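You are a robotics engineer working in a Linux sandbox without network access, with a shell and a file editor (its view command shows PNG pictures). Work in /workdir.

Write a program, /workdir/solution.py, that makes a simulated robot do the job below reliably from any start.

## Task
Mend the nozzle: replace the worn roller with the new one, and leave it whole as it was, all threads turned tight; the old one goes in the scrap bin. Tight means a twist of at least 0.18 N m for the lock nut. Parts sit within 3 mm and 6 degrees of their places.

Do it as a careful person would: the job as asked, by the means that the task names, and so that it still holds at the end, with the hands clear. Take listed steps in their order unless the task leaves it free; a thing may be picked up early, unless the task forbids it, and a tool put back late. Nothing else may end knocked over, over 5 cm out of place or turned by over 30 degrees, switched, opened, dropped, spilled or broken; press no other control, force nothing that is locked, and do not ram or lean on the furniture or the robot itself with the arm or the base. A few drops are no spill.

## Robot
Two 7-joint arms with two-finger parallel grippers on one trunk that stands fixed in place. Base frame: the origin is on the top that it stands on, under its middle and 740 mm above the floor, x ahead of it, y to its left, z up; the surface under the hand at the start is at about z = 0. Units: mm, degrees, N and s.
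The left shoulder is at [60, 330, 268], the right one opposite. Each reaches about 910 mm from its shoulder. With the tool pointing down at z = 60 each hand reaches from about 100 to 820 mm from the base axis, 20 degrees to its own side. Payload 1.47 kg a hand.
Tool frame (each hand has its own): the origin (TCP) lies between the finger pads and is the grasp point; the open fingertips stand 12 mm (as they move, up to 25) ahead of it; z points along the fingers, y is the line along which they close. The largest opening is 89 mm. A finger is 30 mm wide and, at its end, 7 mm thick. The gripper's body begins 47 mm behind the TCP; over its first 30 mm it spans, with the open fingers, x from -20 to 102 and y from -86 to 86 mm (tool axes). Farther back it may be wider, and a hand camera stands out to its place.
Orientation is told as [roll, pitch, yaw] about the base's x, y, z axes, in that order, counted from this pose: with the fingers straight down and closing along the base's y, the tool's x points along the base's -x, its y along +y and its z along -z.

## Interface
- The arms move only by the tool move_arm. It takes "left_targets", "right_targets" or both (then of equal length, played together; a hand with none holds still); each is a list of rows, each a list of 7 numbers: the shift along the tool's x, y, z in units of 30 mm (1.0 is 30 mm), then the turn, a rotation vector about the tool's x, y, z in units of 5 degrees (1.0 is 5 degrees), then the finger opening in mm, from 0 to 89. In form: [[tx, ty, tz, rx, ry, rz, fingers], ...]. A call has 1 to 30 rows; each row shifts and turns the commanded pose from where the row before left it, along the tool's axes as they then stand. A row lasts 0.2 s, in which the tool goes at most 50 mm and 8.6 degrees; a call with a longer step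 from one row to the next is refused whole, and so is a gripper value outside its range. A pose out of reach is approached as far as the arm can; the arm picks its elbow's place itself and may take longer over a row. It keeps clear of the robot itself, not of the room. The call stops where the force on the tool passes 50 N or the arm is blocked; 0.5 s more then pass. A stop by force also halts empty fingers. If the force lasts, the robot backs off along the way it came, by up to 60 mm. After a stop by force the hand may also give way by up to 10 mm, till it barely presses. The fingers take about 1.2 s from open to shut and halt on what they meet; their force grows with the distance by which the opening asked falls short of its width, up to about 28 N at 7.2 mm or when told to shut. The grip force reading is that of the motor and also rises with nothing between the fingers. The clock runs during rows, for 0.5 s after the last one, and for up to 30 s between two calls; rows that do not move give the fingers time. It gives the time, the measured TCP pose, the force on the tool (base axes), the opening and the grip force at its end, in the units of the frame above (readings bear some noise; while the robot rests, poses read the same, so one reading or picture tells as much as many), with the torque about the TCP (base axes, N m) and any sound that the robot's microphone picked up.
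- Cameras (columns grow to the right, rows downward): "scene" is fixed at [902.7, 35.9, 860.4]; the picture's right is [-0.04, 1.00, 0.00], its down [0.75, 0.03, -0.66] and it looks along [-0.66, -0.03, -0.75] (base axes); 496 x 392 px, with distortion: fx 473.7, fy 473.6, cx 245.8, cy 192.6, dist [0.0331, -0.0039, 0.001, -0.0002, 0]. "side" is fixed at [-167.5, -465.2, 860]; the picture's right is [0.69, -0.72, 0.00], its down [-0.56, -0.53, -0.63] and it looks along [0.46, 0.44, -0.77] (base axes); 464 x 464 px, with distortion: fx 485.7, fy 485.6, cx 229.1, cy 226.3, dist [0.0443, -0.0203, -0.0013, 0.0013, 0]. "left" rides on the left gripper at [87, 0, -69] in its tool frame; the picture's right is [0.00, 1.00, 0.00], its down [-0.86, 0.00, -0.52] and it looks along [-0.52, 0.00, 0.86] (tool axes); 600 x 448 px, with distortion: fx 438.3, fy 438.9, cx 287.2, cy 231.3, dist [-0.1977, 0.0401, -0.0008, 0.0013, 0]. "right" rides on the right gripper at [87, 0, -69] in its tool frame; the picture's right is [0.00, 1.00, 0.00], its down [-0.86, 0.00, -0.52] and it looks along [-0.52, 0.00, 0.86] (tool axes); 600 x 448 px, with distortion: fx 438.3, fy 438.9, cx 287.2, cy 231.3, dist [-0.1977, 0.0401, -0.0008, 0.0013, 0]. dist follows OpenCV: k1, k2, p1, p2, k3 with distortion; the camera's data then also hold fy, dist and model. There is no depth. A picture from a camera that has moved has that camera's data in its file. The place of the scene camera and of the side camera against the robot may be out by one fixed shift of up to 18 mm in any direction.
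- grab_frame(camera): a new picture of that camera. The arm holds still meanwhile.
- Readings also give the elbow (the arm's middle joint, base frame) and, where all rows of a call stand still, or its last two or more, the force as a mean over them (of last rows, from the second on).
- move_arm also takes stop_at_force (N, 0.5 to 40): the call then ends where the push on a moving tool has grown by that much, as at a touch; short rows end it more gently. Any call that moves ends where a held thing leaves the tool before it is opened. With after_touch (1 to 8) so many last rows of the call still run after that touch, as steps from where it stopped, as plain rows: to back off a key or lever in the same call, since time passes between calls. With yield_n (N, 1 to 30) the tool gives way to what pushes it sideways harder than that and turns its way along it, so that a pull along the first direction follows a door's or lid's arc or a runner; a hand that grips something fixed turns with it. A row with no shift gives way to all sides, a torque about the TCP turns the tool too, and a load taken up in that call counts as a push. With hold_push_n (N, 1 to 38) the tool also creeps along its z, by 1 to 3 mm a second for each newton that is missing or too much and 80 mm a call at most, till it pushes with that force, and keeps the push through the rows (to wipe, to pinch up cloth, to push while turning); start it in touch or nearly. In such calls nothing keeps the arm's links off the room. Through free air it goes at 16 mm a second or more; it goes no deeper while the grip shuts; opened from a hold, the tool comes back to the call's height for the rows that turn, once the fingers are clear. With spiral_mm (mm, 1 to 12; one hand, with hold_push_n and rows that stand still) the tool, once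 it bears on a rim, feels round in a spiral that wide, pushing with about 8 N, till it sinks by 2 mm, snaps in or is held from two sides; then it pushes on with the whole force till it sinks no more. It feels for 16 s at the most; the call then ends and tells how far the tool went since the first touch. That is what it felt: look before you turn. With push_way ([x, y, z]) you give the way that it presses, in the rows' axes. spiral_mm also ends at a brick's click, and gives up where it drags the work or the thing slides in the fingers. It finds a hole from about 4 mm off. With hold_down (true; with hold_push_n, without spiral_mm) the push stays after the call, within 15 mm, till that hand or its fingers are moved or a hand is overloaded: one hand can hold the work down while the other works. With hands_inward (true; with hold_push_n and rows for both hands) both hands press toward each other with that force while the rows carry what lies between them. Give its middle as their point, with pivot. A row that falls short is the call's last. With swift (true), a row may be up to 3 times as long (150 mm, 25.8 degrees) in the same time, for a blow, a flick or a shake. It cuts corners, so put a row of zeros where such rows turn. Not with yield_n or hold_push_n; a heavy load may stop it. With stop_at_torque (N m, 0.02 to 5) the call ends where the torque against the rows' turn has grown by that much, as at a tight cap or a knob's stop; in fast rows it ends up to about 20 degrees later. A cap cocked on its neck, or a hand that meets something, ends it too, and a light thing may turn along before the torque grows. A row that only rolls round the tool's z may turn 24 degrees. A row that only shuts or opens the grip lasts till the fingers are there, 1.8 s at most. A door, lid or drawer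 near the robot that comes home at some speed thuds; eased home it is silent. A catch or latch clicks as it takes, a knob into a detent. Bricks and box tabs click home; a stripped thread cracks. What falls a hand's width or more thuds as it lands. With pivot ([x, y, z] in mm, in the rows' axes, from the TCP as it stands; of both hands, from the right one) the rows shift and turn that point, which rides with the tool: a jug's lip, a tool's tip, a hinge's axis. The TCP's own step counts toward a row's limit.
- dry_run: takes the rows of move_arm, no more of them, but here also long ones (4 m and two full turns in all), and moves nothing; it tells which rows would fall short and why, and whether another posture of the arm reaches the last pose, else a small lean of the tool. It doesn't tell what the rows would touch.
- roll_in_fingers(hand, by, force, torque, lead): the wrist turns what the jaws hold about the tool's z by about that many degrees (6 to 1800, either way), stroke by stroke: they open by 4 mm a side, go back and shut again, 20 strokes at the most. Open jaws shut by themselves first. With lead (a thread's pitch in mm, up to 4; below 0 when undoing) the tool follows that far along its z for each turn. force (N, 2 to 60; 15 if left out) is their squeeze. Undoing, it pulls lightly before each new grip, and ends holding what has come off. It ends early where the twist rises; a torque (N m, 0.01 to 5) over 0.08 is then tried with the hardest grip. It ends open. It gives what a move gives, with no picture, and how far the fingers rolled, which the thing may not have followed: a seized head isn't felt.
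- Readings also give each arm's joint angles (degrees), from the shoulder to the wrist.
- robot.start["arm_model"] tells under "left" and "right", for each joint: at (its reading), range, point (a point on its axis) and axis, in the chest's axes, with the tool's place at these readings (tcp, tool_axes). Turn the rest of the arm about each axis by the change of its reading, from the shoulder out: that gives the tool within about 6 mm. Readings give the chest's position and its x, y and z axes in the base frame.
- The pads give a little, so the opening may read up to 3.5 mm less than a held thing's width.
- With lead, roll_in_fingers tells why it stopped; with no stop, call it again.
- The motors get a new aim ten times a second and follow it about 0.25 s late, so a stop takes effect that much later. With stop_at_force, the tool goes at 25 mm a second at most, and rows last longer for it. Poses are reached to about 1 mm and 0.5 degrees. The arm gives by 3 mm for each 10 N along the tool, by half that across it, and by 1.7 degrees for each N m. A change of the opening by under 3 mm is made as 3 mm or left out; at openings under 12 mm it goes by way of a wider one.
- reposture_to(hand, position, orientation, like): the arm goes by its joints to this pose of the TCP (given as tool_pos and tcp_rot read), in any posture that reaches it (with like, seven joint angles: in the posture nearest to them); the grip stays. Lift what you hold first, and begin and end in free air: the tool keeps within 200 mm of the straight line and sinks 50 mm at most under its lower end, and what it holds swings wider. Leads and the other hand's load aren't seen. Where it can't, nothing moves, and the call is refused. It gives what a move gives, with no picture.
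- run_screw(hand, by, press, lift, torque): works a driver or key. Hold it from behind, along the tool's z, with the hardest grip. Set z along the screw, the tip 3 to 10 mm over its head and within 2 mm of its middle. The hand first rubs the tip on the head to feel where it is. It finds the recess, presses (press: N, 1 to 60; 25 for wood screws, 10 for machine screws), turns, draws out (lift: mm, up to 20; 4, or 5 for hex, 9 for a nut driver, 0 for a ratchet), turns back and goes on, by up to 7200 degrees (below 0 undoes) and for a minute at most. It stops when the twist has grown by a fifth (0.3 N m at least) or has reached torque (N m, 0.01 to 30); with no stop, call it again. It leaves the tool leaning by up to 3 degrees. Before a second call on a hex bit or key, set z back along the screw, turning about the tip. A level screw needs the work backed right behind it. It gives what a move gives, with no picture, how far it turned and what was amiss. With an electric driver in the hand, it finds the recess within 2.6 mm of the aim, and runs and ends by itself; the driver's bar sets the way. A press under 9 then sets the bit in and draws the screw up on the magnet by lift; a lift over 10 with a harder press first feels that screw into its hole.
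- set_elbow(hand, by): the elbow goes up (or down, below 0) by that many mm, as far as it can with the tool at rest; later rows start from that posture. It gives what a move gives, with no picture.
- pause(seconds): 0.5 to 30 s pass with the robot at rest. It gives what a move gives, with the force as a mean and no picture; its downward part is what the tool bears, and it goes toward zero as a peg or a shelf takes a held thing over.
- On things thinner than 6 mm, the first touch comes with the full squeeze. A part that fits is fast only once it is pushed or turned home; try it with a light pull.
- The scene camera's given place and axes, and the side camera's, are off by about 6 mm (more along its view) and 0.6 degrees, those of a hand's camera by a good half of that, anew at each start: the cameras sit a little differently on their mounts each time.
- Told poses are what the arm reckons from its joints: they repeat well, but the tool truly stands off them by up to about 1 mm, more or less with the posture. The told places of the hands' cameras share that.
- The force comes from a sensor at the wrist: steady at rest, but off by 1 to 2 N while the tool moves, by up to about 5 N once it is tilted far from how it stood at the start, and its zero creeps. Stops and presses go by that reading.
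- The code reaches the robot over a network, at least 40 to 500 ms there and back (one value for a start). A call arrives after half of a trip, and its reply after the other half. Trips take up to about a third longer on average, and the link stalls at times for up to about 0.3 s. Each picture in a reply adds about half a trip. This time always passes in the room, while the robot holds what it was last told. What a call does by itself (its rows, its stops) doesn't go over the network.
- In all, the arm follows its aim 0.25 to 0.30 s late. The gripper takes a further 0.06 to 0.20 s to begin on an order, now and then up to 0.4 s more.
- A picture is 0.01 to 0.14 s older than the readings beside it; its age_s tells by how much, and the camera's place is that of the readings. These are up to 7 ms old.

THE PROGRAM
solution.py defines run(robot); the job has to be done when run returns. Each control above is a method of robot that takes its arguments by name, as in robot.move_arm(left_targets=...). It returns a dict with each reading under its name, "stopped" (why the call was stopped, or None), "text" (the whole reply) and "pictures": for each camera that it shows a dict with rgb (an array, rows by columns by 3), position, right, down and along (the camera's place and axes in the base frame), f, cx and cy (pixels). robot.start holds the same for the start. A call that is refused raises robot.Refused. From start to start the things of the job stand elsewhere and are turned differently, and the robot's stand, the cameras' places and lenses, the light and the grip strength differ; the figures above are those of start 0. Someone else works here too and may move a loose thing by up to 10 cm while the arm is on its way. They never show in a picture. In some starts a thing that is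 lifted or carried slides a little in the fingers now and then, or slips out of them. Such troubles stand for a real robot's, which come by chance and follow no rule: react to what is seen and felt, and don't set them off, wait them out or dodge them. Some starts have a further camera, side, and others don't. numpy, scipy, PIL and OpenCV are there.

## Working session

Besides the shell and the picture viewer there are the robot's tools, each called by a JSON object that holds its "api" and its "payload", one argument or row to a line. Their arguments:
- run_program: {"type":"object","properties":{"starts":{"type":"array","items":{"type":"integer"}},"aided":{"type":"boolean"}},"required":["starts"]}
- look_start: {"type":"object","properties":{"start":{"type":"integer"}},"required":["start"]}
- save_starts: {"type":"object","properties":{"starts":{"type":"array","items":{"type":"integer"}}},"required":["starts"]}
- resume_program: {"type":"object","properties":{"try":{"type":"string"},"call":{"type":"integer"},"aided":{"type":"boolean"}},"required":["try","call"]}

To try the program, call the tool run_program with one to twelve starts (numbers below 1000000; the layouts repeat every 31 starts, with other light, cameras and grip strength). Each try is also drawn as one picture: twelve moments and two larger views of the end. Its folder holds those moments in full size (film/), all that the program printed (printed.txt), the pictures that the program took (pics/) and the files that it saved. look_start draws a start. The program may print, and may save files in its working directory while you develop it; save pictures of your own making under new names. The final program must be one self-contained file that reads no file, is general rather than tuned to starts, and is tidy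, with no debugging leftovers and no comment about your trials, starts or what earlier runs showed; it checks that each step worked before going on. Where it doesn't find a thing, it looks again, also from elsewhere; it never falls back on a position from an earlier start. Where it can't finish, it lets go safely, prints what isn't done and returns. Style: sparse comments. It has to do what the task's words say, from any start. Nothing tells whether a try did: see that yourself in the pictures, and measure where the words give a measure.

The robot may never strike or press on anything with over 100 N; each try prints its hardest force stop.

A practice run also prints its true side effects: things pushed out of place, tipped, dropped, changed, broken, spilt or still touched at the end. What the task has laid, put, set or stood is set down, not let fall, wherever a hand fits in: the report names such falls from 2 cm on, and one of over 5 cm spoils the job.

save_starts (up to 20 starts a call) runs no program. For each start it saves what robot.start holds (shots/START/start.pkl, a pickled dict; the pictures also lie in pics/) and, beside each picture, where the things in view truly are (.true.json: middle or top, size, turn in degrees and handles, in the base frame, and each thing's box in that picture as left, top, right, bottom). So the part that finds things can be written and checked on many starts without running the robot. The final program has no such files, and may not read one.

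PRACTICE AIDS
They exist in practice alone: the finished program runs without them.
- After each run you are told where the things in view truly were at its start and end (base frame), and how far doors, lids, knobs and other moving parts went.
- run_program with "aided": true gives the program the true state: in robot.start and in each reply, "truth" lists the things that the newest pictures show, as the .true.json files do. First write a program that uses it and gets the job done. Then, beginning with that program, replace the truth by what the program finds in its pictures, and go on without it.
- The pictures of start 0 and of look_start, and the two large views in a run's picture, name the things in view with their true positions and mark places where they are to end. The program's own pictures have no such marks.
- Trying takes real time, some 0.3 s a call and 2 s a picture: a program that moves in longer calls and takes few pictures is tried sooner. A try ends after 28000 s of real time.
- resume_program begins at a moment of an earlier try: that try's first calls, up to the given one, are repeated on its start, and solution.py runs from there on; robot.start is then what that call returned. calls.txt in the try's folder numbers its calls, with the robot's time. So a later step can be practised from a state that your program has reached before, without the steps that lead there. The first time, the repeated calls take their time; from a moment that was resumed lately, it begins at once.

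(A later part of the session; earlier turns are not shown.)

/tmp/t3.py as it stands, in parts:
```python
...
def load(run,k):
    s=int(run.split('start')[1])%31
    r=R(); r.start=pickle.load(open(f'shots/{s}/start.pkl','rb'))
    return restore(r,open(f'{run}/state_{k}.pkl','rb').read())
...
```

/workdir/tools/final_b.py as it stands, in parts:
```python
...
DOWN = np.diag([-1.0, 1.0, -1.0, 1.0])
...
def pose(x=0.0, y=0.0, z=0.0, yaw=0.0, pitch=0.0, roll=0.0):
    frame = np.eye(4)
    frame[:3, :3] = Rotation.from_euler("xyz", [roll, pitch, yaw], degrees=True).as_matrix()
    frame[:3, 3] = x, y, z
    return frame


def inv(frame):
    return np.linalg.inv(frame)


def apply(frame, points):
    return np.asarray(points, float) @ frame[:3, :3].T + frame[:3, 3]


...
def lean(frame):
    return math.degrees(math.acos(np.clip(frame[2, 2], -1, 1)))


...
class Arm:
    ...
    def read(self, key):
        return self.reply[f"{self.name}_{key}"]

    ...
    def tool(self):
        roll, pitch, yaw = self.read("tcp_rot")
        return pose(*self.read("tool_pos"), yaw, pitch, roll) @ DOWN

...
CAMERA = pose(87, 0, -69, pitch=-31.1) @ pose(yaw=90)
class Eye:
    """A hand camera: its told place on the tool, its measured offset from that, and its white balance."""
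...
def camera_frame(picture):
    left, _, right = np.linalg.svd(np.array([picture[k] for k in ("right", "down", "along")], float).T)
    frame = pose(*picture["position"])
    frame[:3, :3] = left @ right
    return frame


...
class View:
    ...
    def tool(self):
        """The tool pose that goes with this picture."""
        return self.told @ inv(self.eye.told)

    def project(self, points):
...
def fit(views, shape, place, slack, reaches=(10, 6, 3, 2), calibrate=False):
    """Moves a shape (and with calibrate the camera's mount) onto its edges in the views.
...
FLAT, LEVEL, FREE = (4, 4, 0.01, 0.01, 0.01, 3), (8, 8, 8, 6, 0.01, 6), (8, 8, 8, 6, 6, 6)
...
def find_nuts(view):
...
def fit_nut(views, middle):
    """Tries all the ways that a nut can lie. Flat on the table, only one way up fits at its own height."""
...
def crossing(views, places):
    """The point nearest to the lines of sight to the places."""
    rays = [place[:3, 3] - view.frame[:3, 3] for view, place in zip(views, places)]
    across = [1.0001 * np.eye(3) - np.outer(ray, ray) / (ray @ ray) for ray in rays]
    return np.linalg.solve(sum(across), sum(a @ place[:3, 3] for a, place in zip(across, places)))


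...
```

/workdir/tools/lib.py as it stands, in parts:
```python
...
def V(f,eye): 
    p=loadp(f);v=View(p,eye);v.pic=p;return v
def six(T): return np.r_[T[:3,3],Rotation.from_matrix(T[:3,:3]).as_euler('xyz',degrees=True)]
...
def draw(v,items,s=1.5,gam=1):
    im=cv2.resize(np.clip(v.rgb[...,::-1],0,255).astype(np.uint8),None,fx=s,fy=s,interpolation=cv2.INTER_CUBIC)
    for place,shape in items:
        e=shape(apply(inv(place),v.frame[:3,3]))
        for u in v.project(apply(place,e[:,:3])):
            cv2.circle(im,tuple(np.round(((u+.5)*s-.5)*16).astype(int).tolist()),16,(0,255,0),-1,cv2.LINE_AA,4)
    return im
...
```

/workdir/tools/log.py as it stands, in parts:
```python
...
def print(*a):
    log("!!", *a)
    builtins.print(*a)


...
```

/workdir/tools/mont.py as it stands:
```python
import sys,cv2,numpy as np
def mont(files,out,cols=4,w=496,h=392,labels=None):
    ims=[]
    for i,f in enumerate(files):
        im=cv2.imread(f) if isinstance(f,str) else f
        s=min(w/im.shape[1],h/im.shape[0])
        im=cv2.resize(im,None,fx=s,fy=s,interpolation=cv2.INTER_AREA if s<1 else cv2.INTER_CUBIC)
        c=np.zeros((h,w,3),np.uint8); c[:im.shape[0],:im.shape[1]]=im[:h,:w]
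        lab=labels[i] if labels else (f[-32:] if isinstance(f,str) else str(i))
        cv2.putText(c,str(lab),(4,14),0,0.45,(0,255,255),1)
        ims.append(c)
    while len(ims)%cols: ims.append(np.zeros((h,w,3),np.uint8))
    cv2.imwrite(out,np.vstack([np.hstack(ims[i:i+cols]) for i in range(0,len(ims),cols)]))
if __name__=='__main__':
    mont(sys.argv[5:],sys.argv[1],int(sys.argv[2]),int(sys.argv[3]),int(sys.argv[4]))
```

```bash
cd /workdir; cat > /tmp/a.py <<'E'
exec(open('/workdir/tools/lib.py').read())
run='/workdir/runs/047_start107'
ims=[]
for reaches in ((16,10,10,6),(16,10,6,3,2),(16,10,10,6,6,3,2),(16,10,10,10,6,6,6)):
    eye=Eye(); s=V(run+'/pics/007_right.png',eye)
    views=[V(run+f'/pics/{n}_right.png',eye) for n in ('030','033','035','039','041')]
    place,score=fit(views,plate_shape,pose(352,70),(10,10,0.01,0.01,0.01,2),reaches,True)
    print(reaches,six(place),score,six(eye.mount))
    for a,b,c in (('044','046',(351.5,-6.5,50.)),('455','457',(351.5,-6.5,50.)),('501','503',(351.5,-6.5,50.)),('364','366',None),('130','133',None)):
        vs=[V(run+f'/pics/{n}_right.png',eye) for n in (a,b)]
        if c is None:
            f=[min(find_nuts(v),key=lambda p:np.linalg.norm(v.project(p[None,:3,3])[0]-[300,224])) for v in vs]; c=crossing(vs,f)
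        p,s=fit_nut(vs,np.array(c));print('  ',a,b,six(p),round(s,2))
        if len(ims)<4 and a in('044','501'): ims+= [draw(v,[(p,nut_shape),(place,plate_shape)],1.3) for v in vs]
    if len(ims)==4: ims+=[draw(v,[(place,plate_shape)],1.3) for v in views]
mont(ims,'/tmp/m.png',3,640,478)
E
python3 /tmp/a.py
```

```text
(16, 10, 10, 6) [350.78  69.74   0.    -0.     0.     0.32] 0.9527439024390244 [ 1.18 -2.34 -5.75 -1.07  0.37  0.26]
   044 046 [ 351.36   -5.55   54.06 -179.88   46.13    0.39] 0.78
   455 457 [351.11  -6.75  53.53  -2.78   0.05   1.64] 0.83
   501 503 [350.74  -6.82  52.92  -2.73   1.43   2.8 ] 0.94
   364 366 [ 302.66 -102.89   12.39   -0.01   -0.01    0.  ] 0.85
   130 133 [ 302.94 -102.83   12.38   -0.01   -0.02    0.  ] 0.81
(16, 10, 6, 3, 2) [350.71  69.53   0.     0.     0.     0.33] 0.9496951219512195 [ 0.82 -2.63 -5.65 -1.16  0.43  0.31]
   044 046 [351.33  -5.58  54.41 179.83  46.38   0.3 ] 0.78
   455 457 [351.03  -6.76  53.83  -2.63   0.09   1.99] 0.82
   501 503 [350.68  -6.79  53.31  -2.62   1.49   3.18] 0.95
   364 366 [ 302.77 -103.06   12.36   -0.01   -0.01    0.  ] 0.74
   130 133 [ 303.08 -102.97   12.35   -0.01   -0.02    0.  ] 0.73
(16, 10, 10, 6, 6, 3, 2) [350.71  69.53   0.     0.     0.     0.33] 0.9496951219512195 [ 0.82 -2.63 -5.65 -1.16  0.43  0.31]
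   044 046 [351.94  -5.58  53.18  -1.08  -2.07   0.58] 0.73
   455 457 [351.02  -6.78  53.78  -2.73   0.17   2.05] 0.83
   501 503 [350.68  -6.79  53.3   -2.57   1.47   3.2 ] 0.94
   364 366 [ 302.8  -103.05   12.36   -0.01   -0.02    0.  ] 0.74
   130 133 [ 303.08 -102.97   12.35   -0.01   -0.02    0.  ] 0.73
(16, 10, 10, 10, 6, 6, 6) [350.78  69.73   0.    -0.     0.     0.32] 0.9542682926829268 [ 1.17 -2.35 -5.74 -1.08  0.38  0.26]
   044 046 [ 351.36   -5.54   54.07 -179.94   46.14    0.38] 0.78
   455 457 [351.11  -6.75  53.54  -2.71   0.06   1.68] 0.83
   501 503 [350.74  -6.82  52.94  -2.65   1.4    2.81] 0.94
   364 366 [ 302.61 -102.92   12.39   -0.01   -0.01    0.  ] 0.85
   130 133 [ 302.93 -102.84   12.38   -0.01   -0.02    0.  ] 0.81
```

View /tmp/m.png

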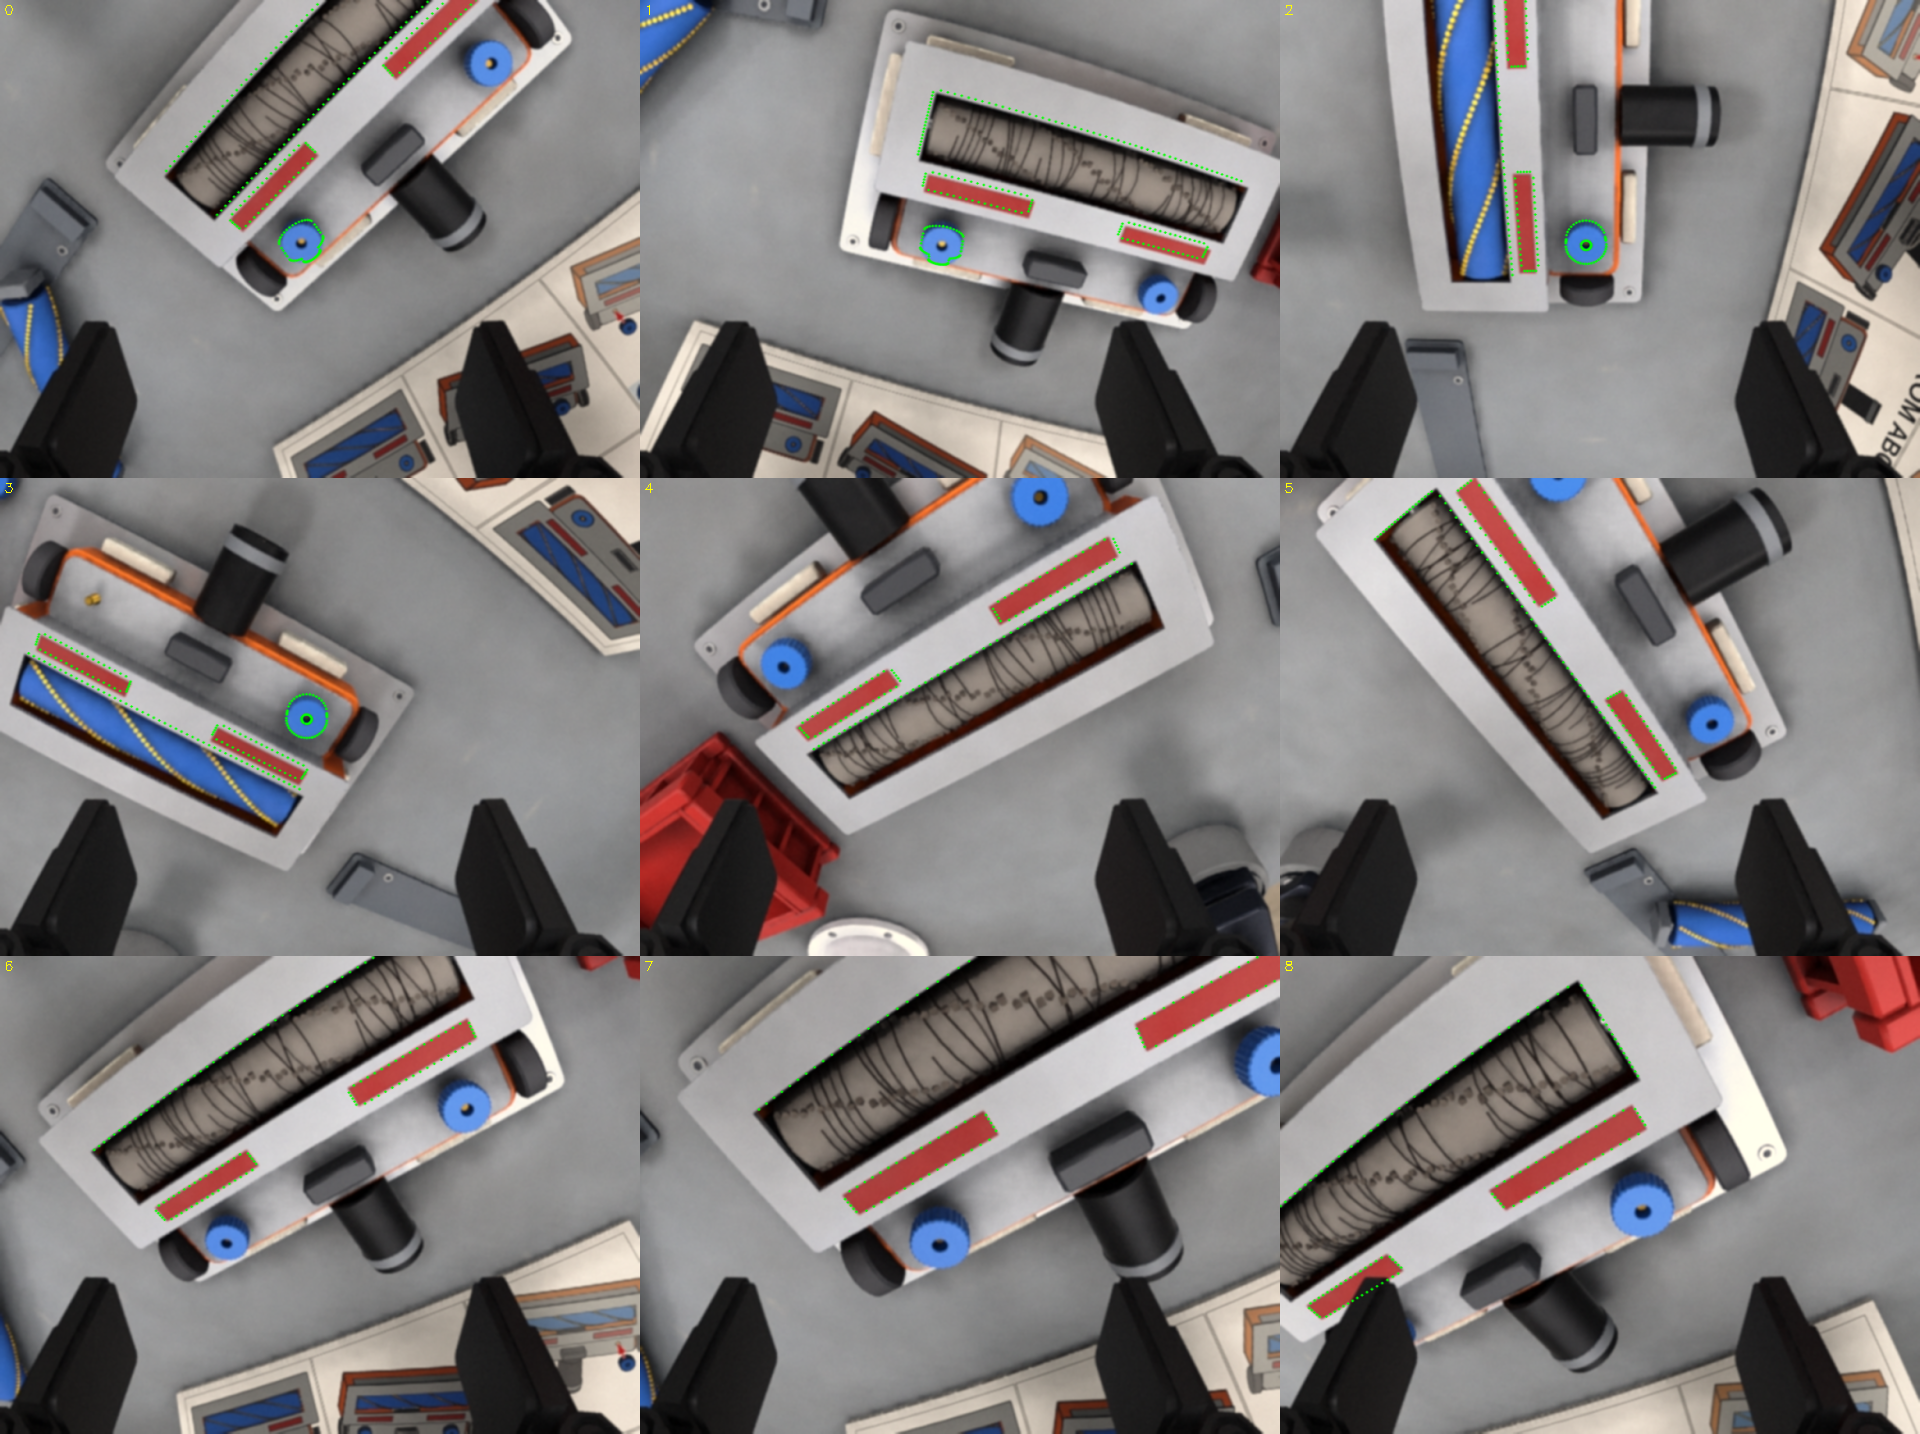

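```bash
cd /workdir; nproc; cat > /tmp/a.py <<'E'
exec(open('/workdir/tools/lib.py').read())
from multiprocessing import Pool
cv2.setNumThreads(1)
def one(args):
    run,h=args
    fs=sorted([f for f in glob.glob(f'{run}/pics/*_{h}.png') if not f.split('/')[-1].startswith('000')],key=lambda f:int(f.split('/')[-1].split('_')[0]))
    eye=Eye(); V(fs[0],eye)
    info=[]
    for f in fs:
        fr=camera_frame(json.load(open(f[:-4]+'.json'))); info.append((f,fr,fr@inv(CAMERA)))
    cal=[i for i,(f,fr,t) in enumerate(info[:12]) if lean(t@DOWN)<3 and (abs(t[2,3]-200)<5 or abs(t[2,3]-140)<5)][:5]
    views=[V(info[i][0],eye) for i in cal]
    m=views[0].tool[:2,3]
    guess=pose(m[0]+37,m[1])
    place,score=fit(views,plate_shape,guess,(10,10,0.01,0.01,0.01,2),(16,10,10,6),True)
    m0=eye.mount.copy()
    stud=apply(place,(0,76 if h=='left' else -76,55))
    outs=[i for i,(f,fr,t) in enumerate(info) if np.linalg.norm((fr@pose(z=280))[:3,3]-stud)<12]
    first,last=outs[:2],outs[-2:]
    if len(outs)<4: return None
    res=[]
    def nutz():
        vs=[V(info[i][0],eye) for i in last]
        p,s=fit(vs,nut_shape,pose(*stud[:2],50),FREE)
        pl,s2=fit(vs,plate_shape,place,(8,8,8,0.01,0.01,3))
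        return [p[2,3],p[2,3]-pl[2,3]]
    res+=nutz()
    eye.mount=np.eye(4)
    place,score2=fit(views+[V(info[i][0],eye) for i in first],plate_shape,guess,(10,10,0.01,0.01,0.01,2),(16,10,10,6),True)
    res+=nutz()
    return run[-8:],h,res+[score,score2],six(m0),six(eye.mount)
jobs=[(r,h) for r in sorted(glob.glob('/workdir/runs/04[237]_*')) for h in ('left','right')]
with Pool(4) as p: out=[o for o in p.map(one,jobs) if o]
A=np.array([o[2] for o in out]); print(len(A)); print(A.mean(0),A.std(0),A.min(0),A.max(0),sep='\n')
for o in out:
    if abs(o[2][0]-49)>1.5 or abs(o[2][2]-49)>1.2 or o[2][5]<0.85: print(o[0],o[1],np.array(o[2]),o[3],o[4])
E
time python3 /tmp/a.py
```

```text
2
61
[48.74 48.64 48.65 48.81  0.96  0.97]
[0.87 0.56 0.74 0.63 0.02 0.02]
[47.15 46.9  46.63 47.03  0.92  0.88]
[53.09 50.32 50.35 50.7   1.    1.  ]
_start61 left [48.02 48.19 46.68 48.51  0.94  0.95] [ 4.   -1.17 -2.91 -0.36 -0.28  0.01] [ 3.99 -0.04 -2.25 -0.03 -0.3   0.03]
_start61 right [50.18 46.9  50.27 47.03  0.98  0.97] [-2.07  2.01 -1.24 -0.07  0.17  0.18] [-1.25  1.46 -1.13 -0.21 -0.07  0.2 ]
_start66 right [47.15 48.41 47.79 48.39  0.99  0.99] [-1.71  2.43  4.74  0.01  0.19  0.08] [-2.54  2.03  4.61 -0.12  0.42  0.16]
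_start71 left [49.78 49.11 50.28 49.2   0.96  0.97] [ 3.17 -2.17 -2.23  0.12 -0.16  0.21] [ 3.39 -2.21 -2.47  0.07 -0.21  0.31]
_start89 left [48.29 48.3  46.63 49.04  1.    0.99] [-1.65  0.37 -0.5   0.09 -0.07  0.78] [-1.16  1.56  0.25  0.45 -0.22  0.67]
start107 right [53.09 48.39 49.61 47.97  0.95  0.88] [ 1.18 -2.34 -5.75 -1.07  0.37  0.26] [ 3.76  0.09 -5.62 -0.31 -0.13 -0.09]
_start77 left [49.86 49.03 50.35 48.81  0.97  0.97] [ 3.84 -0.42  4.34 -0.08 -0.28  0.09] [ 3.78 -0.55  4.14 -0.15 -0.23  0.16]
_start77 right [48.47 48.63 47.69 48.37  0.99  0.98] [ 1.89  0.74 -5.35 -0.28 -0.38 -0.22] [ 2.14  1.48 -5.3  -0.07 -0.43 -0.29]
_start90 left [47.35 47.8  47.89 48.62  0.95  0.96] [-0.29 -0.9  10.5   0.31  0.1   0.08] [ 0.73 -1.18 10.36  0.2  -0.19 -0.05]
real	0m19.108s
user	0m34.890s
sys	0m1.935s
```

```bash
cd /workdir && ls && ls src tools && wc -l src/*.py solution.py && cmp solution.py tools/final_b.py && echo same
```

```text
__pycache__
pics
runs
shots
solution.py
src
start0
tools
view
src:
hand.py
job.py
motion.py
parts.py
vision.py

tools:
base.py
build.sh
cal0.npy
cam.py
dbg.py
drops.py
final_a.py
final_b.py
ik.py
lib.py
lint.py
log.py
mkres.py
mont.py
shelf.py
show.sh
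show2.sh
sub.py
summ.py
   179 src/hand.py
   767 src/job.py
   173 src/motion.py
   179 src/parts.py
   211 src/vision.py
  1473 solution.py
  2982 total
same
```

```bash
cd /workdir && cat src/job.py
```

```text
# ---------------------------------------------------------------- the job

NUT_GRIP = pose(-5, 0, 20) @ DOWN
STROKE_Z, TIGHT, TIGHT_ENOUGH, FALLEN = 73.5, 0.26, 0.21, 25
OVERVIEWS = (("right", -330, 180), ("left", 330, 180), ("left", 0, 180), ("left", 520, 180), ("right", -520, 180),
             ("right", -450, 90), ("right", -250, 270), ("left", 450, 270), ("left", 250, 90))

# Boxes are (x from, x to, y from, y to, top).
NOZZLE_BOXES = [(-130, 40, -137, 137, 20), (-107, -103, -124, 124, 52), (-33, -29, -124, 124, 52),
                (-107, -29, -124, -100, 52), (-107, -29, 100, 124, 52), (-29, 22, -112, 112, 37),
                (-22, 22, -128, -108, 50), (-22, 22, 108, 128, 50), (19, 85, -18, 18, 53),
                (-6, 6, -82, -70, STUD_TOP), (-6, 6, 70, 82, STUD_TOP)]
FIXED_BOXES = [(-60, 62, -50, 50, 900), (0, 122, 268, 392, 300), (0, 122, -392, -268, 300), (738, 999, -999, 999, 900)]
LEAFLET_STEPS = ((0, 30), (11, 60), (22, 100), (36, 150), (54, 200), (72, 265))


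class Part:
    def __init__(self, name, find, shape, boxes, room, widths=None, stands=0.0, distance=280, pace=30, tug=10, spare=6):
        self.name, self.find, self.shape, self.boxes, self.room = name, find, shape, boxes, room
        self.widths, self.stands, self.distance = widths, stands, distance
        self.pace, self.tug, self.spare = pace, tug, spare
        self.place = self.view = None

    @property
    def footing(self):
        """The frame of its boxes, which stand upright however the part lies."""
        return self.place if lean(self.place) < FALLEN else pose(*self.place[:3, 3], heading(self.place))

    @property
    def middle(self):
        x0, x1, y0, y1, top = self.boxes[0]
        return self.footing @ pose((x0 + x1) / 2, (y0 + y1) / 2, top / 2)

    def hides(self, view, place):
        """Whether what shows at that place in the view is this part."""
        if self.place is None:
            return False
        point = view.onto(view.project(place[None, :3, 3]), self.middle[2, 3])
        return covers(self.footing, self.boxes[0], point)[0] < 4


def leaflet_boxes(foot, half_width, depth):
    return [(foot, (x, depth - x, -half_width, half_width, top)) for x, top in LEAFLET_STEPS]


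def covers(frame, box, points):
    """How far each point is outside the box; below zero within it."""
    x, y, z = apply(inv(frame), points).T
    return np.max([box[0] - x, x - box[1], box[2] - y, y - box[3], z - box[4]], axis=0)


def crossing(views, places):
    """The point nearest to the lines of sight to the places."""
    rays = [place[:3, 3] - view.frame[:3, 3] for view, place in zip(views, places)]
    across = [1.0001 * np.eye(3) - np.outer(ray, ray) / (ray @ ray) for ray in rays]
    return np.linalg.solve(sum(across), sum(a @ place[:3, 3] for a, place in zip(across, places)))


def roller_grip(offset, tilt=0.0, flip=0, height=15.0):
    """The camera looks along the roller from the end that the grip is offset toward."""
    return pose(pitch=tilt) @ pose(yaw=flip) @ pose(0, -offset, height, 90) @ DOWN


def stray_nut_grip(slant, yaw=0, pitch=-18, clearance=0.7, aside=0):
    """A grip on a nut that lies at that slant, with the fingertips just above what it lies on."""
    offset = (2 if pitch < 0 else -3 - pitch / 7) if slant > 135 else -3
    tool = pose(yaw=yaw, pitch=pitch) @ pose(offset + aside, 0, 21) @ DOWN
    tool = raised(tool, max(clearance - nut_height(slant) - apply(tool, outline(36))[:, 2].min(), 0))
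    return pose(pitch=slant) @ tool


class Job:
    def __init__(self, robot):
        self.hands = {name: Hand(robot, name) for name in SHOULDERS}
        self.troubles = (Setback, robot.Refused, np.linalg.LinAlgError)
        self.nozzle, self.bare = None, np.zeros(len(CELLS), bool)
        self.leaflet, self.blocked, self.reserved, self.failed_grips = [], [], [], []
        roller = [(-21, 21, -ROLLER_HALF, ROLLER_HALF, 21)], (-50, 50, -128, 128), (33, 45), 20.0
        self.plate = Part("sole plate", find_plate, plate_shape,
                          [(-111, -25, -124, 124, PLATE_Z), (-25, 19, -108, 108, SHELF_Z), (-7, 7, -19, 19, 54)],
                          (-121, 29, -134, 134), (11, 17), -DECK_Z, spare=4)
        self.nuts = [Part("lock nut", find_nuts, nut_shape, [(-13, 13, -13, 13, 13)],
                          (-44, 44, -38, 38), (15, 28), NUT_STANDS, pace=14, tug=3.5) for _ in range(2)]
        self.new = Part("new roller", find_new_roller, drum_shape, *roller)
        self.worn = Part("worn roller", find_worn_roller, worn_shape, *roller)
        self.bin = Part("scrap bin", find_bin, bin_shape, [(-BIN_X, BIN_X, -BIN_Y, BIN_Y, BIN_Z)],
                        (-BIN_X, BIN_X, -BIN_Y, BIN_Y), distance=400)
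        self.parts = [self.plate, *self.nuts, self.new, self.worn, self.bin]

    # ---- room to move

    def hand_for(self, *places):
        return self.use(min(self.hands.values(), key=lambda hand: max(map(hand.stretch, places))))

    def use(self, hand):
        for other in self.hands.values():
            if other is not hand:
                other.stand_by()
        return hand

    def others(self, but):
        return [part for part in self.parts if part is not but and part.place is not None]

    def obstacles(self, but=None):
        return ([(np.eye(4), box) for box in FIXED_BOXES] + [(self.nozzle, box) for box in NOZZLE_BOXES]
                + self.leaflet + [(part.footing, box) for part in self.others(but) for box in part.boxes])

    def gap(self, points, but=None):
        return min(covers(where, box, points).min() for where, box in self.obstacles(but))

    def cost(self, hand, frame, opening, but=None, margin=8.0):
        """Zero for a tool pose within reach and with a margin to everything around."""
        points = apply(frame, outline(opening))
        gap = self.gap(points, but)
        return max(margin - gap, 0) + 4 * max(-gap, -3 - points[:, 2].min(), 0) + hand.strain(frame)

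    def spots(self, part):
        """Free patches of table, each with a penalty for being far off, not seen to be bare or needed otherwise."""
        def cells(boxes):
            return np.any([covers(where, box, CELLS) <= 0 for where, box in boxes], axis=0)

        needed = [(other.footing, (*other.room, 99)) for other in self.others(part)] + self.reserved
        taken = self.obstacles(part) + self.blocked
        doubt = (6.0 * ~self.bare + 12 * cells(needed) + 1e6 * cells(taken)).reshape(CELL_ROWS, -1)
        doubt[[0, -1]] = doubt[:, [0, -1]] = 1e6
        x0, x1, y0, y1 = part.room
        spots = []
        for yaw, size in ((0, (y1 - y0, x1 - x0)), (90, (x1 - x0, y1 - y0))):
            cost = cv2.boxFilter(doubt, -1, [round(side / CELL) | 1 for side in size], normalize=False).ravel()
            cost += np.linalg.norm(CELLS[:, :2] - part.middle[:2, 3], axis=1) + yaw
            for _ in range(20):
                cell = CELLS[cost.argmin()]
                spot = pose(*cell, yaw) @ pose(-(x0 + x1) / 2, 0, part.stands)
                spots += [(spot, cost.min() / 40)] * bool(cost.min() < 1e6)
                cost[np.linalg.norm(CELLS - cell, axis=1) < 60] = 1e7
        if not spots:
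            raise Setback(f"there is no room to put the {part.name} down")
        return spots

    # ---- looking

    def overview(self):
        for name, y, yaw in OVERVIEWS:
            hand = self.use(self.hands[name])
            hand.travel(pose(365, y, 398, yaw, 9) @ DOWN, over=398, opening=89)
            yield hand.snap()

    def outlooks(self, hand, part):
        """Poses that show the part's place along up to four clearly different, free lines of sight."""
        def trouble(frame):
            hidden = self.gap(apply(frame @ CAMERA, np.outer(np.arange(-90, -10, 5), [0, 0, 1]))
                              + part.middle[:3, 3] - (frame @ CAMERA)[:3, 3], part)
            return (20 * self.cost(hand, frame, 89, margin=25) + 20 * np.clip(10 - hidden, 0, 20)
                    + abs(hand.wrist_turn(frame)[0] - hand.wrist_turn(hand.aim)[0]))

        frames = [(outlook(part.middle, farther * part.distance, yaw, pitch), penalty) for yaw in range(0, 360, 15)
                  for farther, pitch, penalty in ((1, 8, 0), (1.4, 8, 250), (1, 30, 300), (1.2, 50, 350))]
        chosen = []
        for frame, _ in sorted(frames, key=lambda f: trouble(f[0]) + f[1]):
            if (all(lean(inv(frame @ CAMERA) @ other @ CAMERA) > 21 for other in chosen)
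                    and self.cost(hand, frame, 89, margin=10) < 4):
                chosen.append(frame)
        return chosen[:4]

    def sightings(self, part, view):
        alike = [other for other in (*self.nuts, self.new) if part in self.nuts and other is not part]
        return [place for place in part.find(view) if not any(other.hides(view, place) for other in alike)]

    def locate(self, part):
        """Measures the part from two sides; where it isn't any more, searches the whole table."""
        last, refuted = part.place, []
        if last is not None and self.measure(part):
            return part.place
        self.measure_leaflet()
        for view in self.overview():
            for place in self.sightings(part, view):
                log("hint", part.name, place)  #D
                if all(apart(place, other) > 40 for other in refuted):
                    part.place = place
                    if self.measure(part):
                        return part.place
                    refuted.append(place)
        part.place = last
        raise Setback(f"the {part.name} is not to be seen")

    def measure(self, part, again=True):
        hand, before = self.hand_for(part.place), part.place
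        views, places = [], []
        for frame in self.outlooks(hand, part):
            try:
                hand.travel(frame, opening=89)
            except Setback:
                if hand.stuck:
                    continue
                raise
            view = hand.snap()
            found = self.sightings(part, view)
            if not found:
                log("unseen", part.name, hand)  #D
                continue
            views, places = views[-1:] + [view], places[-1:] + [min(found, key=lambda place: apart(place, before))]
            if len(views) == 2:
                middle = crossing(views, places)
                if part in self.nuts:
                    place, score = fit_nut(views, middle)
                else:
                    guesses = [pose(*(middle - place[:3, 3])) @ place for place in (*places, before)]
                    place, score = max((fit(views, part.shape, guess, LEVEL) for guess in guesses), key=lambda f: f[1])
                log("loc", part.name, place, score, view)  #D
                drawn = place[0, 3] > LEAFLET_X + 20 and place[2, 3] > part.stands + 12
                if score > 0.55 and not drawn:
                    part.place, part.view = place, view
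                    return True
        if again and places and apart(places[-1], before) > 40:
            part.place = places[-1]
            return self.measure(part, again=False)
        return False

    def measure_shell(self, hand):
        for yaw in (180, 150, 210):
            hand.travel(outlook(self.nozzle @ pose(-60, 0, RIM_Z), 270, yaw, 25), opening=89)
            place, score = fit([hand.snap()], shell_shape, self.nozzle, FLAT)
            log("shell", place, score)  #D
            if score > 0.7:
                self.nozzle = place
                return
        raise Setback("the open nozzle is not to be seen")

    def measure_leaflet(self):
        """Until it is measured, the leaflet is taken to stand anywhere behind the nozzle."""
        hand = self.hand_for(self.nozzle)
        hand.travel(outlook(self.nozzle @ pose(170), 520, 180, 43), opening=89)
        for foot in find_leaflet(hand.snap(), self.nozzle):
            log("leaflet", foot, foot @ pose(96))  #D
            self.leaflet = leaflet_boxes(foot, 214, 196)

    def survey(self):
        sought, seen = (self.plate, self.bin, self.new), {}
        for count, view in enumerate(self.overview()):
            self.bare |= bare_table(view)
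            seen.update({part: view for part in sought if part.find(view)})
            if count >= 2 and len(seen) == len(sought):
                break
        if self.plate not in seen:
            raise Setback("the nozzle is not to be seen")
        place = find_plate(seen.pop(self.plate))[0]
        self.nozzle = pose(*place[:2, 3], 0, heading(place))
        for hand in self.hands.values():
            self.calibrate(self.use(hand))
        for part, view in seen.items():
            part.place = next(iter(part.find(view)), None)
        self.leaflet = leaflet_boxes(self.nozzle @ pose(115), 900, 500)
        self.plate.place, self.worn.place = self.nozzle, self.nozzle @ SEAT
        for nut, side in zip(self.nuts, (-1, 1)):
            nut.place = self.nozzle @ pose(0, side * STUD_Y, NUT_SEATED)
        self.reserved = [(self.plate_berth()[1], (*self.plate.room, 99))]
        return True

    def calibrate(self, hand):
        """Finds how the camera sits on the hand, from the sole plate seen all round."""
        middle = self.nozzle @ pose(-37, 0, 200)
        stop = hand.wrist_turn(middle)[1]
        frames = [pose(*middle[:3, 3], stop + turn) for turn in (90, 180, 270)]
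        frames += [pose(*apply(self.nozzle, (-25, y, 140)), stop + 270) for y in (-60, 60)]
        views = []
        for frame in frames:
            hand.travel(frame @ DOWN, opening=89)
            views.append(hand.snap())
        place, score = fit(views, plate_shape, self.nozzle, (10, 10, 0.01, 0.01, 0.01, 2), (16, 10, 10, 6), True)
        log("cal", hand.name, place, score, hand.eye.mount)  #D
        if score < 0.7:
            hand.eye.mount = np.eye(4)
            raise Setback("the sole plate can't be measured")
        self.nozzle = place
        for view in views:
            self.bare |= bare_table(view)

    # ---- handling

    def grip_cost(self, hand, part, tool, opening, margin=8.0):
        """Grows with the lack of room, and with the failed tries that were like this one."""
        failures = sum(apart(tool, old) < 15 and np.linalg.norm(turn_of(inv(old) @ tool)) < 17
                       for old in self.failed_grips)
        return self.cost(hand, tool, opening, part, margin) + 15 * failures

    def best_grip(self, hand, part, grips, opening):
        return min(grips, key=lambda g: self.grip_cost(hand, part, part.place @ g[0], opening) + g[1])[0]

    def approach(self, hand, part, grip, opening):
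        """Hovers over the grip and makes sure that the part is still there."""
        hand.travel(part.place @ grip @ pose(z=-HOVER), opening=opening)
        view = hand.snap()
        place, score = fit([view], part.shape, part.place, (3, 3, 3, 0.01, 0.01, 1))
        log("hover", part.name, place[:3, 3] - part.place[:3, 3], score)  #D
        if score < 0.45 or apart(place, part.place) > 6:
            raise Setback(f"the {part.name} has moved")
< truncated lines 299-450 >
...(self, hand, nut):
        nut.place = pose(*nut.place[:3, 3])
        grips = [(pose(yaw=yaw) @ NUT_GRIP, abs(wrapped(yaw - 270)) / 90) for yaw in range(0, 360, 15)]
        self.pick(hand, nut, self.best_grip(hand, nut, grips, 36), 36)
        hand.grip = pose(yaw=-heading(hand.grip)) @ hand.grip

    def stray_grips(self, nut):
        """For a nut lying anyhow: its place with y across the wheel, a grip on it and that grip's penalty."""
        slant, (x, y, z) = lean(nut.place), nut.place[:3, 3]
        slant = 0 if slant < FALLEN else 180 if slant > 180 - FALLEN else slant
        on_table = z < nut_height(slant) + 4
        if slant % 180:
            yaws = [(math.degrees(math.atan2(*-nut.place[1::-1, 2])), turn) for turn in range(0, 360, 90)]
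        else:
            yaws = [(yaw, 0) for yaw in range(0, 360, 15)]
        styles = [(0 if slant else 7, -18), (4, 0), (6, 20)]
        if on_table:
            styles.append((12, 55))
        else:
            styles += [(4 + high, 0, high, aside) for high in (2, 9, 13) for aside in (-9, 0, 14)]
        for (yaw, turn), (penalty, *style) in itertools.product(yaws, styles):
            place = pose(x, y, nut_height(slant) if on_table else z, yaw, -slant)
            yield place, stray_nut_grip(slant, turn, *style), penalty + 4 * bool(turn)

    def drag(self, nut):
        """Presses lightly on a hemmed-in nut with the shut fingertips, and draws it toward more room."""
        hand, middle = self.hand_for(nut.place), pose(*nut.place[:3, 3])
        rim = np.array([(13 * math.cos(angle), 13 * math.sin(angle), -4) for angle in np.arange(0, 6.3, 0.5)])
        ways = [middle @ pose(yaw=yaw) @ pose(x=20) @ pose(yaw=-yaw) for yaw in range(0, 360, 20)]
        way = max(ways, key=lambda way: sum(min(self.gap(apply(way, share * rim), nut), 6) for share in (0, 1)))
        top = 25 + nut_height(180 - lean(nut.place))
        tools = [middle @ pose(yaw=yaw) @ pose(4, 0, top) @ DOWN for yaw in range(0, 360, 15)]
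        tool = min(tools, key=lambda tool: self.grip_cost(hand, nut, tool, 0))
        self.failed_grips.append(tool)
        hand.travel(raised(tool, 30), opening=0)
        hand.move(raised(tool, 5), raised(tool, -6), step=2, stop_at_force=2)
        hand.move(raised(hand.aim, -1.2), rest=2)
        log("press", tool @ DOWN, way, hand)  #D
        hand.move(way @ inv(middle) @ hand.aim, step=2, stop_at_force=8)
        log("drag", hand)  #D
        hand.move(raised(hand.aim, 30), step=10)

    def fetch_nut(self, nut):
        """Brings a stray nut into the open, and turns it as far upright as one grip allows."""
        def cost(hand, opening, place, grip, penalty):
            tool = place @ grip
            return self.grip_cost(hand, nut, tool, opening, 12) + penalty + hand.stretch(tool) / 100 - opening / 2

        if nut.place[0, 3] > LEAFLET_X - 20:
            self.measure_leaflet()
        if len(self.failed_grips) % 3 == 2:
            return self.drag(nut)
        ways = [(hand, opening, *way) for way in self.stray_grips(nut)
                for hand in self.hands.values() for opening in (30, 36)]
        hand, opening, nut.place, grip, _ = min(ways, key=lambda way: cost(*way))
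        log("fetch", lean(nut.place), nut.place @ grip @ DOWN, opening, cost(hand, opening, nut.place, grip, 0))  #D
        self.use(hand).stand_by()
        hand.unwind(50)
        self.pick(hand, nut, grip, opening, short=8)
        if abs(hand.grip[2, 1]) > 0.5:
            spun = [pose(yaw=spin) @ hand.grip for spin in range(-60, 61, 5)]
            hand.grip = min(spun, key=lambda grip: lean(nut.place @ grip @ DOWN))
        self.park(hand, stray=True)

    def take_off_nut(self, nut, side):
        came_off = not self.on_stud(nut, side)
        try:
            if self.locate(nut)[2, 3] < 25:
                return True
        except Setback:
            if came_off:  # it may lie behind a roller, and is sought again when it is needed
                return True
            raise
        if not self.on_stud(nut, side):
            return self.fetch_nut(nut)
        hand = self.hand_for(nut.place)
        self.unscrew(hand, nut, side)
        self.park(hand)

    def set_on_stud(self, hand, nut, side):
        self.pick_nut(hand, nut)
        goal = self.stud(side) @ pose(z=NUT_LOOSE, yaw=270)
        hand.carry(goal, self.headroom(hand, goal))
        view = self.check_grip(hand, nut_shape, (4, 1.5, 3, 0.3, 5, 0.01))
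        stud, score = fit([view], stud_shape, self.stud(side), FLAT)
        log("stud", stud[:2, 3] - self.stud(side)[:2, 3], score)  #D
        if score > 0.4:
            goal = self.stud(side, stud) @ pose(z=NUT_LOOSE, yaw=270)
        if not hand.thread_on(goal):
            raise Setback("the lock nut doesn't find its stud")
        nut.place, hand.load = goal, None
        hand.fingers(31)
        hand.move(raised(hand.aim, 25), step=12)

    def twist(self, hand):
        lever = (hand.tool[:3, 3] - apply(hand.tool, (-5, 0, 0))) / 1000
        return hand.read("torque")[2] + np.cross(lever, hand.force)[2]

    def tighten(self, hand, nut, side):
        """Runs the nut down, then turns it on in small steps; gives the twist that it took."""
        stud = self.reach_nut(hand, nut, side, 270)
        for stroke in range(22):
            if self.turn(hand, 180, 8, 1.0 if stroke < 3 else 0.5, stop_at_torque=0.1):
                self.retake(hand, stud, 270)
                idle, twists = self.twist(hand), []
                for count in range(24):
                    self.turn(hand, 5, 2, rest=2)
                    twists.append(self.twist(hand) - idle)
                    if max(twists) > TIGHT or (count > 4 and max(twists) < 0.06):
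                        break
                log("twists", stroke, idle, np.array(twists) * 100)  #D
                if max(twists) > TIGHT_ENOUGH:
                    hand.release()
                    return max(twists)
            self.retake(hand, stud, 270)
        raise Setback("the lock nut doesn't turn tight")

    def put_on_nut(self, nut, side):
        place = self.locate(nut)
        in_the_open = lean(place) < FALLEN and self.gap(place[None, :3, 3], nut) > 28
        if not in_the_open and not self.on_stud(nut, side):
            return self.fetch_nut(nut)
        hand = self.hand_for(place, self.stud(side))
        if not self.on_stud(nut, side):
            self.set_on_stud(hand, nut, side)
        self.tighten(hand, nut, side)
        return self.locate(nut)[2, 3] < NUT_SEATED + 1.5

    # ---- the sole plate

    def plate_berth(self):
        """The hand and the spot that suit the sole plate best."""
        def cost(hand, spot, far):
            stretch = max(hand.stretch(spot), hand.stretch(self.plate.place))
            return far + stretch / 40 + max(stretch - REACH, 0)

        ways = [(hand, *spot) for spot in self.spots(self.plate) for hand in self.hands.values()]
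        return min(ways, key=lambda way: cost(*way))[:2]

    def pick_plate(self, hand, goal):
        grips = [pose(0, 0, 64.5, yaw) @ DOWN for yaw in (90, 270)]
        grips = [(grip, hand.strain(goal @ grip) + abs(hand.wrist_turn(goal @ grip)[0] - 180) / 90) for grip in grips]
        self.pick(hand, self.plate, self.best_grip(hand, self.plate, grips, 18), 18)

    def park_plate(self):
        self.reserved = []
        hand, spot = self.plate_berth()
        self.pick_plate(self.use(hand), spot)
        self.park(hand)

    def take_off_plate(self):
        place = self.locate(self.plate)
        if place[2, 3] < 10 - DECK_Z and lean(place) < 5:
            return True
        self.park_plate()

    def put_on_plate(self):
        place = self.locate(self.plate)
        if apart(place, self.nozzle) < 3 and abs(place[2, 3]) < 1.5 and lean(place) < 1.2:
            self.nozzle = pose(*place[:2, 3], 0, heading(place))
            return True
        if place[2, 3] > 20 - DECK_Z and apart(place, self.nozzle) < 200:
            return self.park_plate()
        hand = self.hand_for(place, self.nozzle)
        self.measure_shell(hand)
        self.pick_plate(hand, self.nozzle)
        goal = self.nozzle @ pose(x=2)  # so that its step passes the rim
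        hand.carry(goal, 42)
        self.check_grip(hand, held_plate_shape, (1.5, 6, 5, 4, 0.5, 0.5))
        if not hand.slide_on(goal):
            raise Setback("the sole plate doesn't find its studs")
        hand.release()

    # ---- the rollers

    def feel_in(self, hand, goal):
        """Gets the fingers down between roller and walls; the torque tells which of them has landed on a rim."""
        for _ in range(12):
            hand.move(at_height(goal, RIM_Z + 19), step=3, stop_at_force=5, rest=2)
            force, torque = hand.force, np.array(hand.read("torque"))
            hand.move(at_height(goal, hand.tool[2, 3] - 5), step=2, rest=2)
            log("feel", hand)  #D
            side = np.sign((hand.read("torque") - torque) @ goal[:3, 0])
            if hand.force[2] - force[2] < 3:
                hand.move(goal, step=3, stop_at_force=10)
                if hand.tool[2, 3] < goal[2, 3] + 6:
                    return
            hand.move(at_height(goal, hand.tool[2, 3] + 2.5))
            goal = goal @ pose(y=0.6 * side)
        raise Setback("the fingers can't get at the worn roller")

    def scrap_worn_roller(self):
        scrap, place = self.locate(self.bin), self.locate(self.worn)
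        scrap = pose(*scrap[:2, 3], 0, wrapped(heading(scrap), 180))
        x, y, z = (inv(scrap) @ place)[:3, 3]
        if abs(x) < BIN_X - 20 and abs(y) < 35 and z < BIN_FLOOR + 30:
            return True
        hand = self.hand_for(place, scrap)
        grips = [(roller_grip(offset, 0, flip, 16), abs(offset) / 15)
                 for offset in range(-60, 61, 15) for flip in (0, 180)]
        if covers(self.nozzle, (-103, -33, -40, 40, RIM_Z), place[None, :3, 3])[0] < 0:
            grip = min(grips, key=lambda g: hand.strain(place @ g[0]) + g[1])[0]
            self.approach(hand, self.worn, grip, 41)
            self.feel_in(hand, self.worn.place @ grip)
            self.take(hand, self.worn)
        else:
            self.pick(hand, self.worn, self.best_grip(hand, self.worn, grips, 52), 52, short=5)
        log("worn", hand)  #D
        goal = min((scrap @ pose(z=BIN_FLOOR + 20, yaw=yaw) for yaw in (0, 180)),
                   key=lambda goal: abs(hand.wrist_turn(goal @ hand.grip)[0] - 180))
        slack = (1.5, 0.5, 4, 8, 0.01, 0.5)
        hand.lift(105)
        self.check_grip(hand, worn_shape, slack)
        hand.carry(goal, 105)
        self.check_grip(hand, worn_shape, slack)
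        gap = hand.lower(goal)
        log("bin", gap, hand)  #D
        if gap > 10:
            raise Setback("the worn roller doesn't go into the bin")
        hand.release()

    def put_in_new_roller(self):
        new, seat = self.new, self.nozzle @ SEAT
        place = self.locate(new)
        if np.linalg.norm(place[:3, 3] - seat[:3, 3]) < 3.5 and abs(place[:3, 1] @ seat[:3, 1]) > math.cos(0.03):
            return True
        square = squared(new.view, place)
        roll = turn_of(inv(place) @ square)[1]
        log("roll", roll)  #D
        hand = self.hand_for(place, seat)
        if abs(roll) < 4 and apart(place, seat) > 60:
            self.measure_shell(hand)
        tilt = roll if abs(roll) < 4 else np.clip(roll / 2, -15, 15)
        grips = [(roller_grip(offset, tilt, flip, 15 + abs(tilt) / 8), abs(offset - 30) / 20)
                 for offset in range(-75, 76, 15) for flip in (0, 180)]
        grip = self.best_grip(hand, new, grips, 52)
        self.pick(hand, new, grip, 52, short=6)
        hand.grip = pose(pitch=-roll) @ hand.grip
        if hand.grip[1, 0] > 0:
            hand.grip = pose(yaw=180) @ hand.grip
        log("grip", hand.grip)  #D
        if abs(roll) < 4 and hand.grip[1, 3] < -10:
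            self.insert(hand)
        else:
            self.park(hand)

    def insert(self, hand):
        """Sets one end block into its slot, holds it against the end wall and lays the other in."""
        seat = min((self.nozzle @ SEAT @ pose(yaw=yaw) for yaw in (0, 180)),
                   key=lambda seat: abs(hand.wrist_turn(seat @ hand.grip)[0] - 180))

        def slanted(push, depth, tilt):
            corner = pose(0, ROLLER_HALF + push, RIM_Z - SEAT[2, 3], roll=-tilt)
            return seat @ corner @ pose(0, -ROLLER_HALF, 15 - depth)

        hand.carry(slanted(-3.5, 0, 5), 100)
        self.check_grip(hand, drum_shape, (1.5, 6, 4, 4, 0.01, 0.5))
        gap = hand.lower(raised(slanted(-3.5, 8, 5), 5), 5)
        log("low end", gap + 5, hand)  #D
        if gap > -2:
            raise Setback("the new roller doesn't find its slot")
        hand.bear(slanted(-3.5, 8, 5), rest=2)
        idle = hand.force
        for push in np.arange(1.0, 15, 1.5):
            hand.bear(slanted(push, 8, 5), step=1.5, rest=2)
            if (idle - hand.force) @ seat[:3, 1] > 6:
                break
        log("pushed", push, hand)  #D
        hand.bear(slanted(push, 8, 0), turn=1, step=3, stop_at_force=8, rest=2)
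        log("level", hand)  #D
        hand.bear(slanted(push - 1, 13.5, 0), step=3, stop_at_force=12, rest=2)
        log("down", hand)  #D
        hand.release()

    # ---- the whole

    def steps(self):
        nuts = list(zip(self.nuts, (-1, 1), ("right", "left")))
        return [("looking the nozzle over", self.survey, ()),
                *[(f"taking off the {name} lock nut", self.take_off_nut, (nut, side)) for nut, side, name in nuts],
                ("taking off the sole plate", self.take_off_plate, ()),
                ("scrapping the worn roller", self.scrap_worn_roller, ()),
                ("putting in the new roller", self.put_in_new_roller, ()),
                ("putting back the sole plate", self.put_on_plate, ()),
                *[(f"tightening the {name} lock nut", self.put_on_nut, (nut, side)) for nut, side, name in nuts]]

    def achieve(self, step, arguments):
        """A step acts on what it sees, and is repeated till it reports its goal as reached."""
        for _ in range(TRIES):
            try:
                if step(*arguments):
                    return True
            except self.troubles as trouble:
                print(f"Setback: {trouble}.")
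                self.recover()
        return False

    def withdraw(self):
        for hand in self.hands.values():
            hand.deadline = math.inf
        self.recover()
        for hand in self.hands.values():
            with contextlib.suppress(*self.troubles):
                hand.stand_by()


def run(robot):
    job = Job(robot)
    steps = job.steps()
    try:
        while steps and job.achieve(*steps[0][1:]):
            mark(job, steps[0][0])  #D
            steps.pop(0)
    except OutOfTime:
        print("Out of time.")
    finally:
        job.withdraw()
    print("Not done: " + ", ".join(step[0] for step in steps) + "." if steps else "The nozzle is mended.")
```

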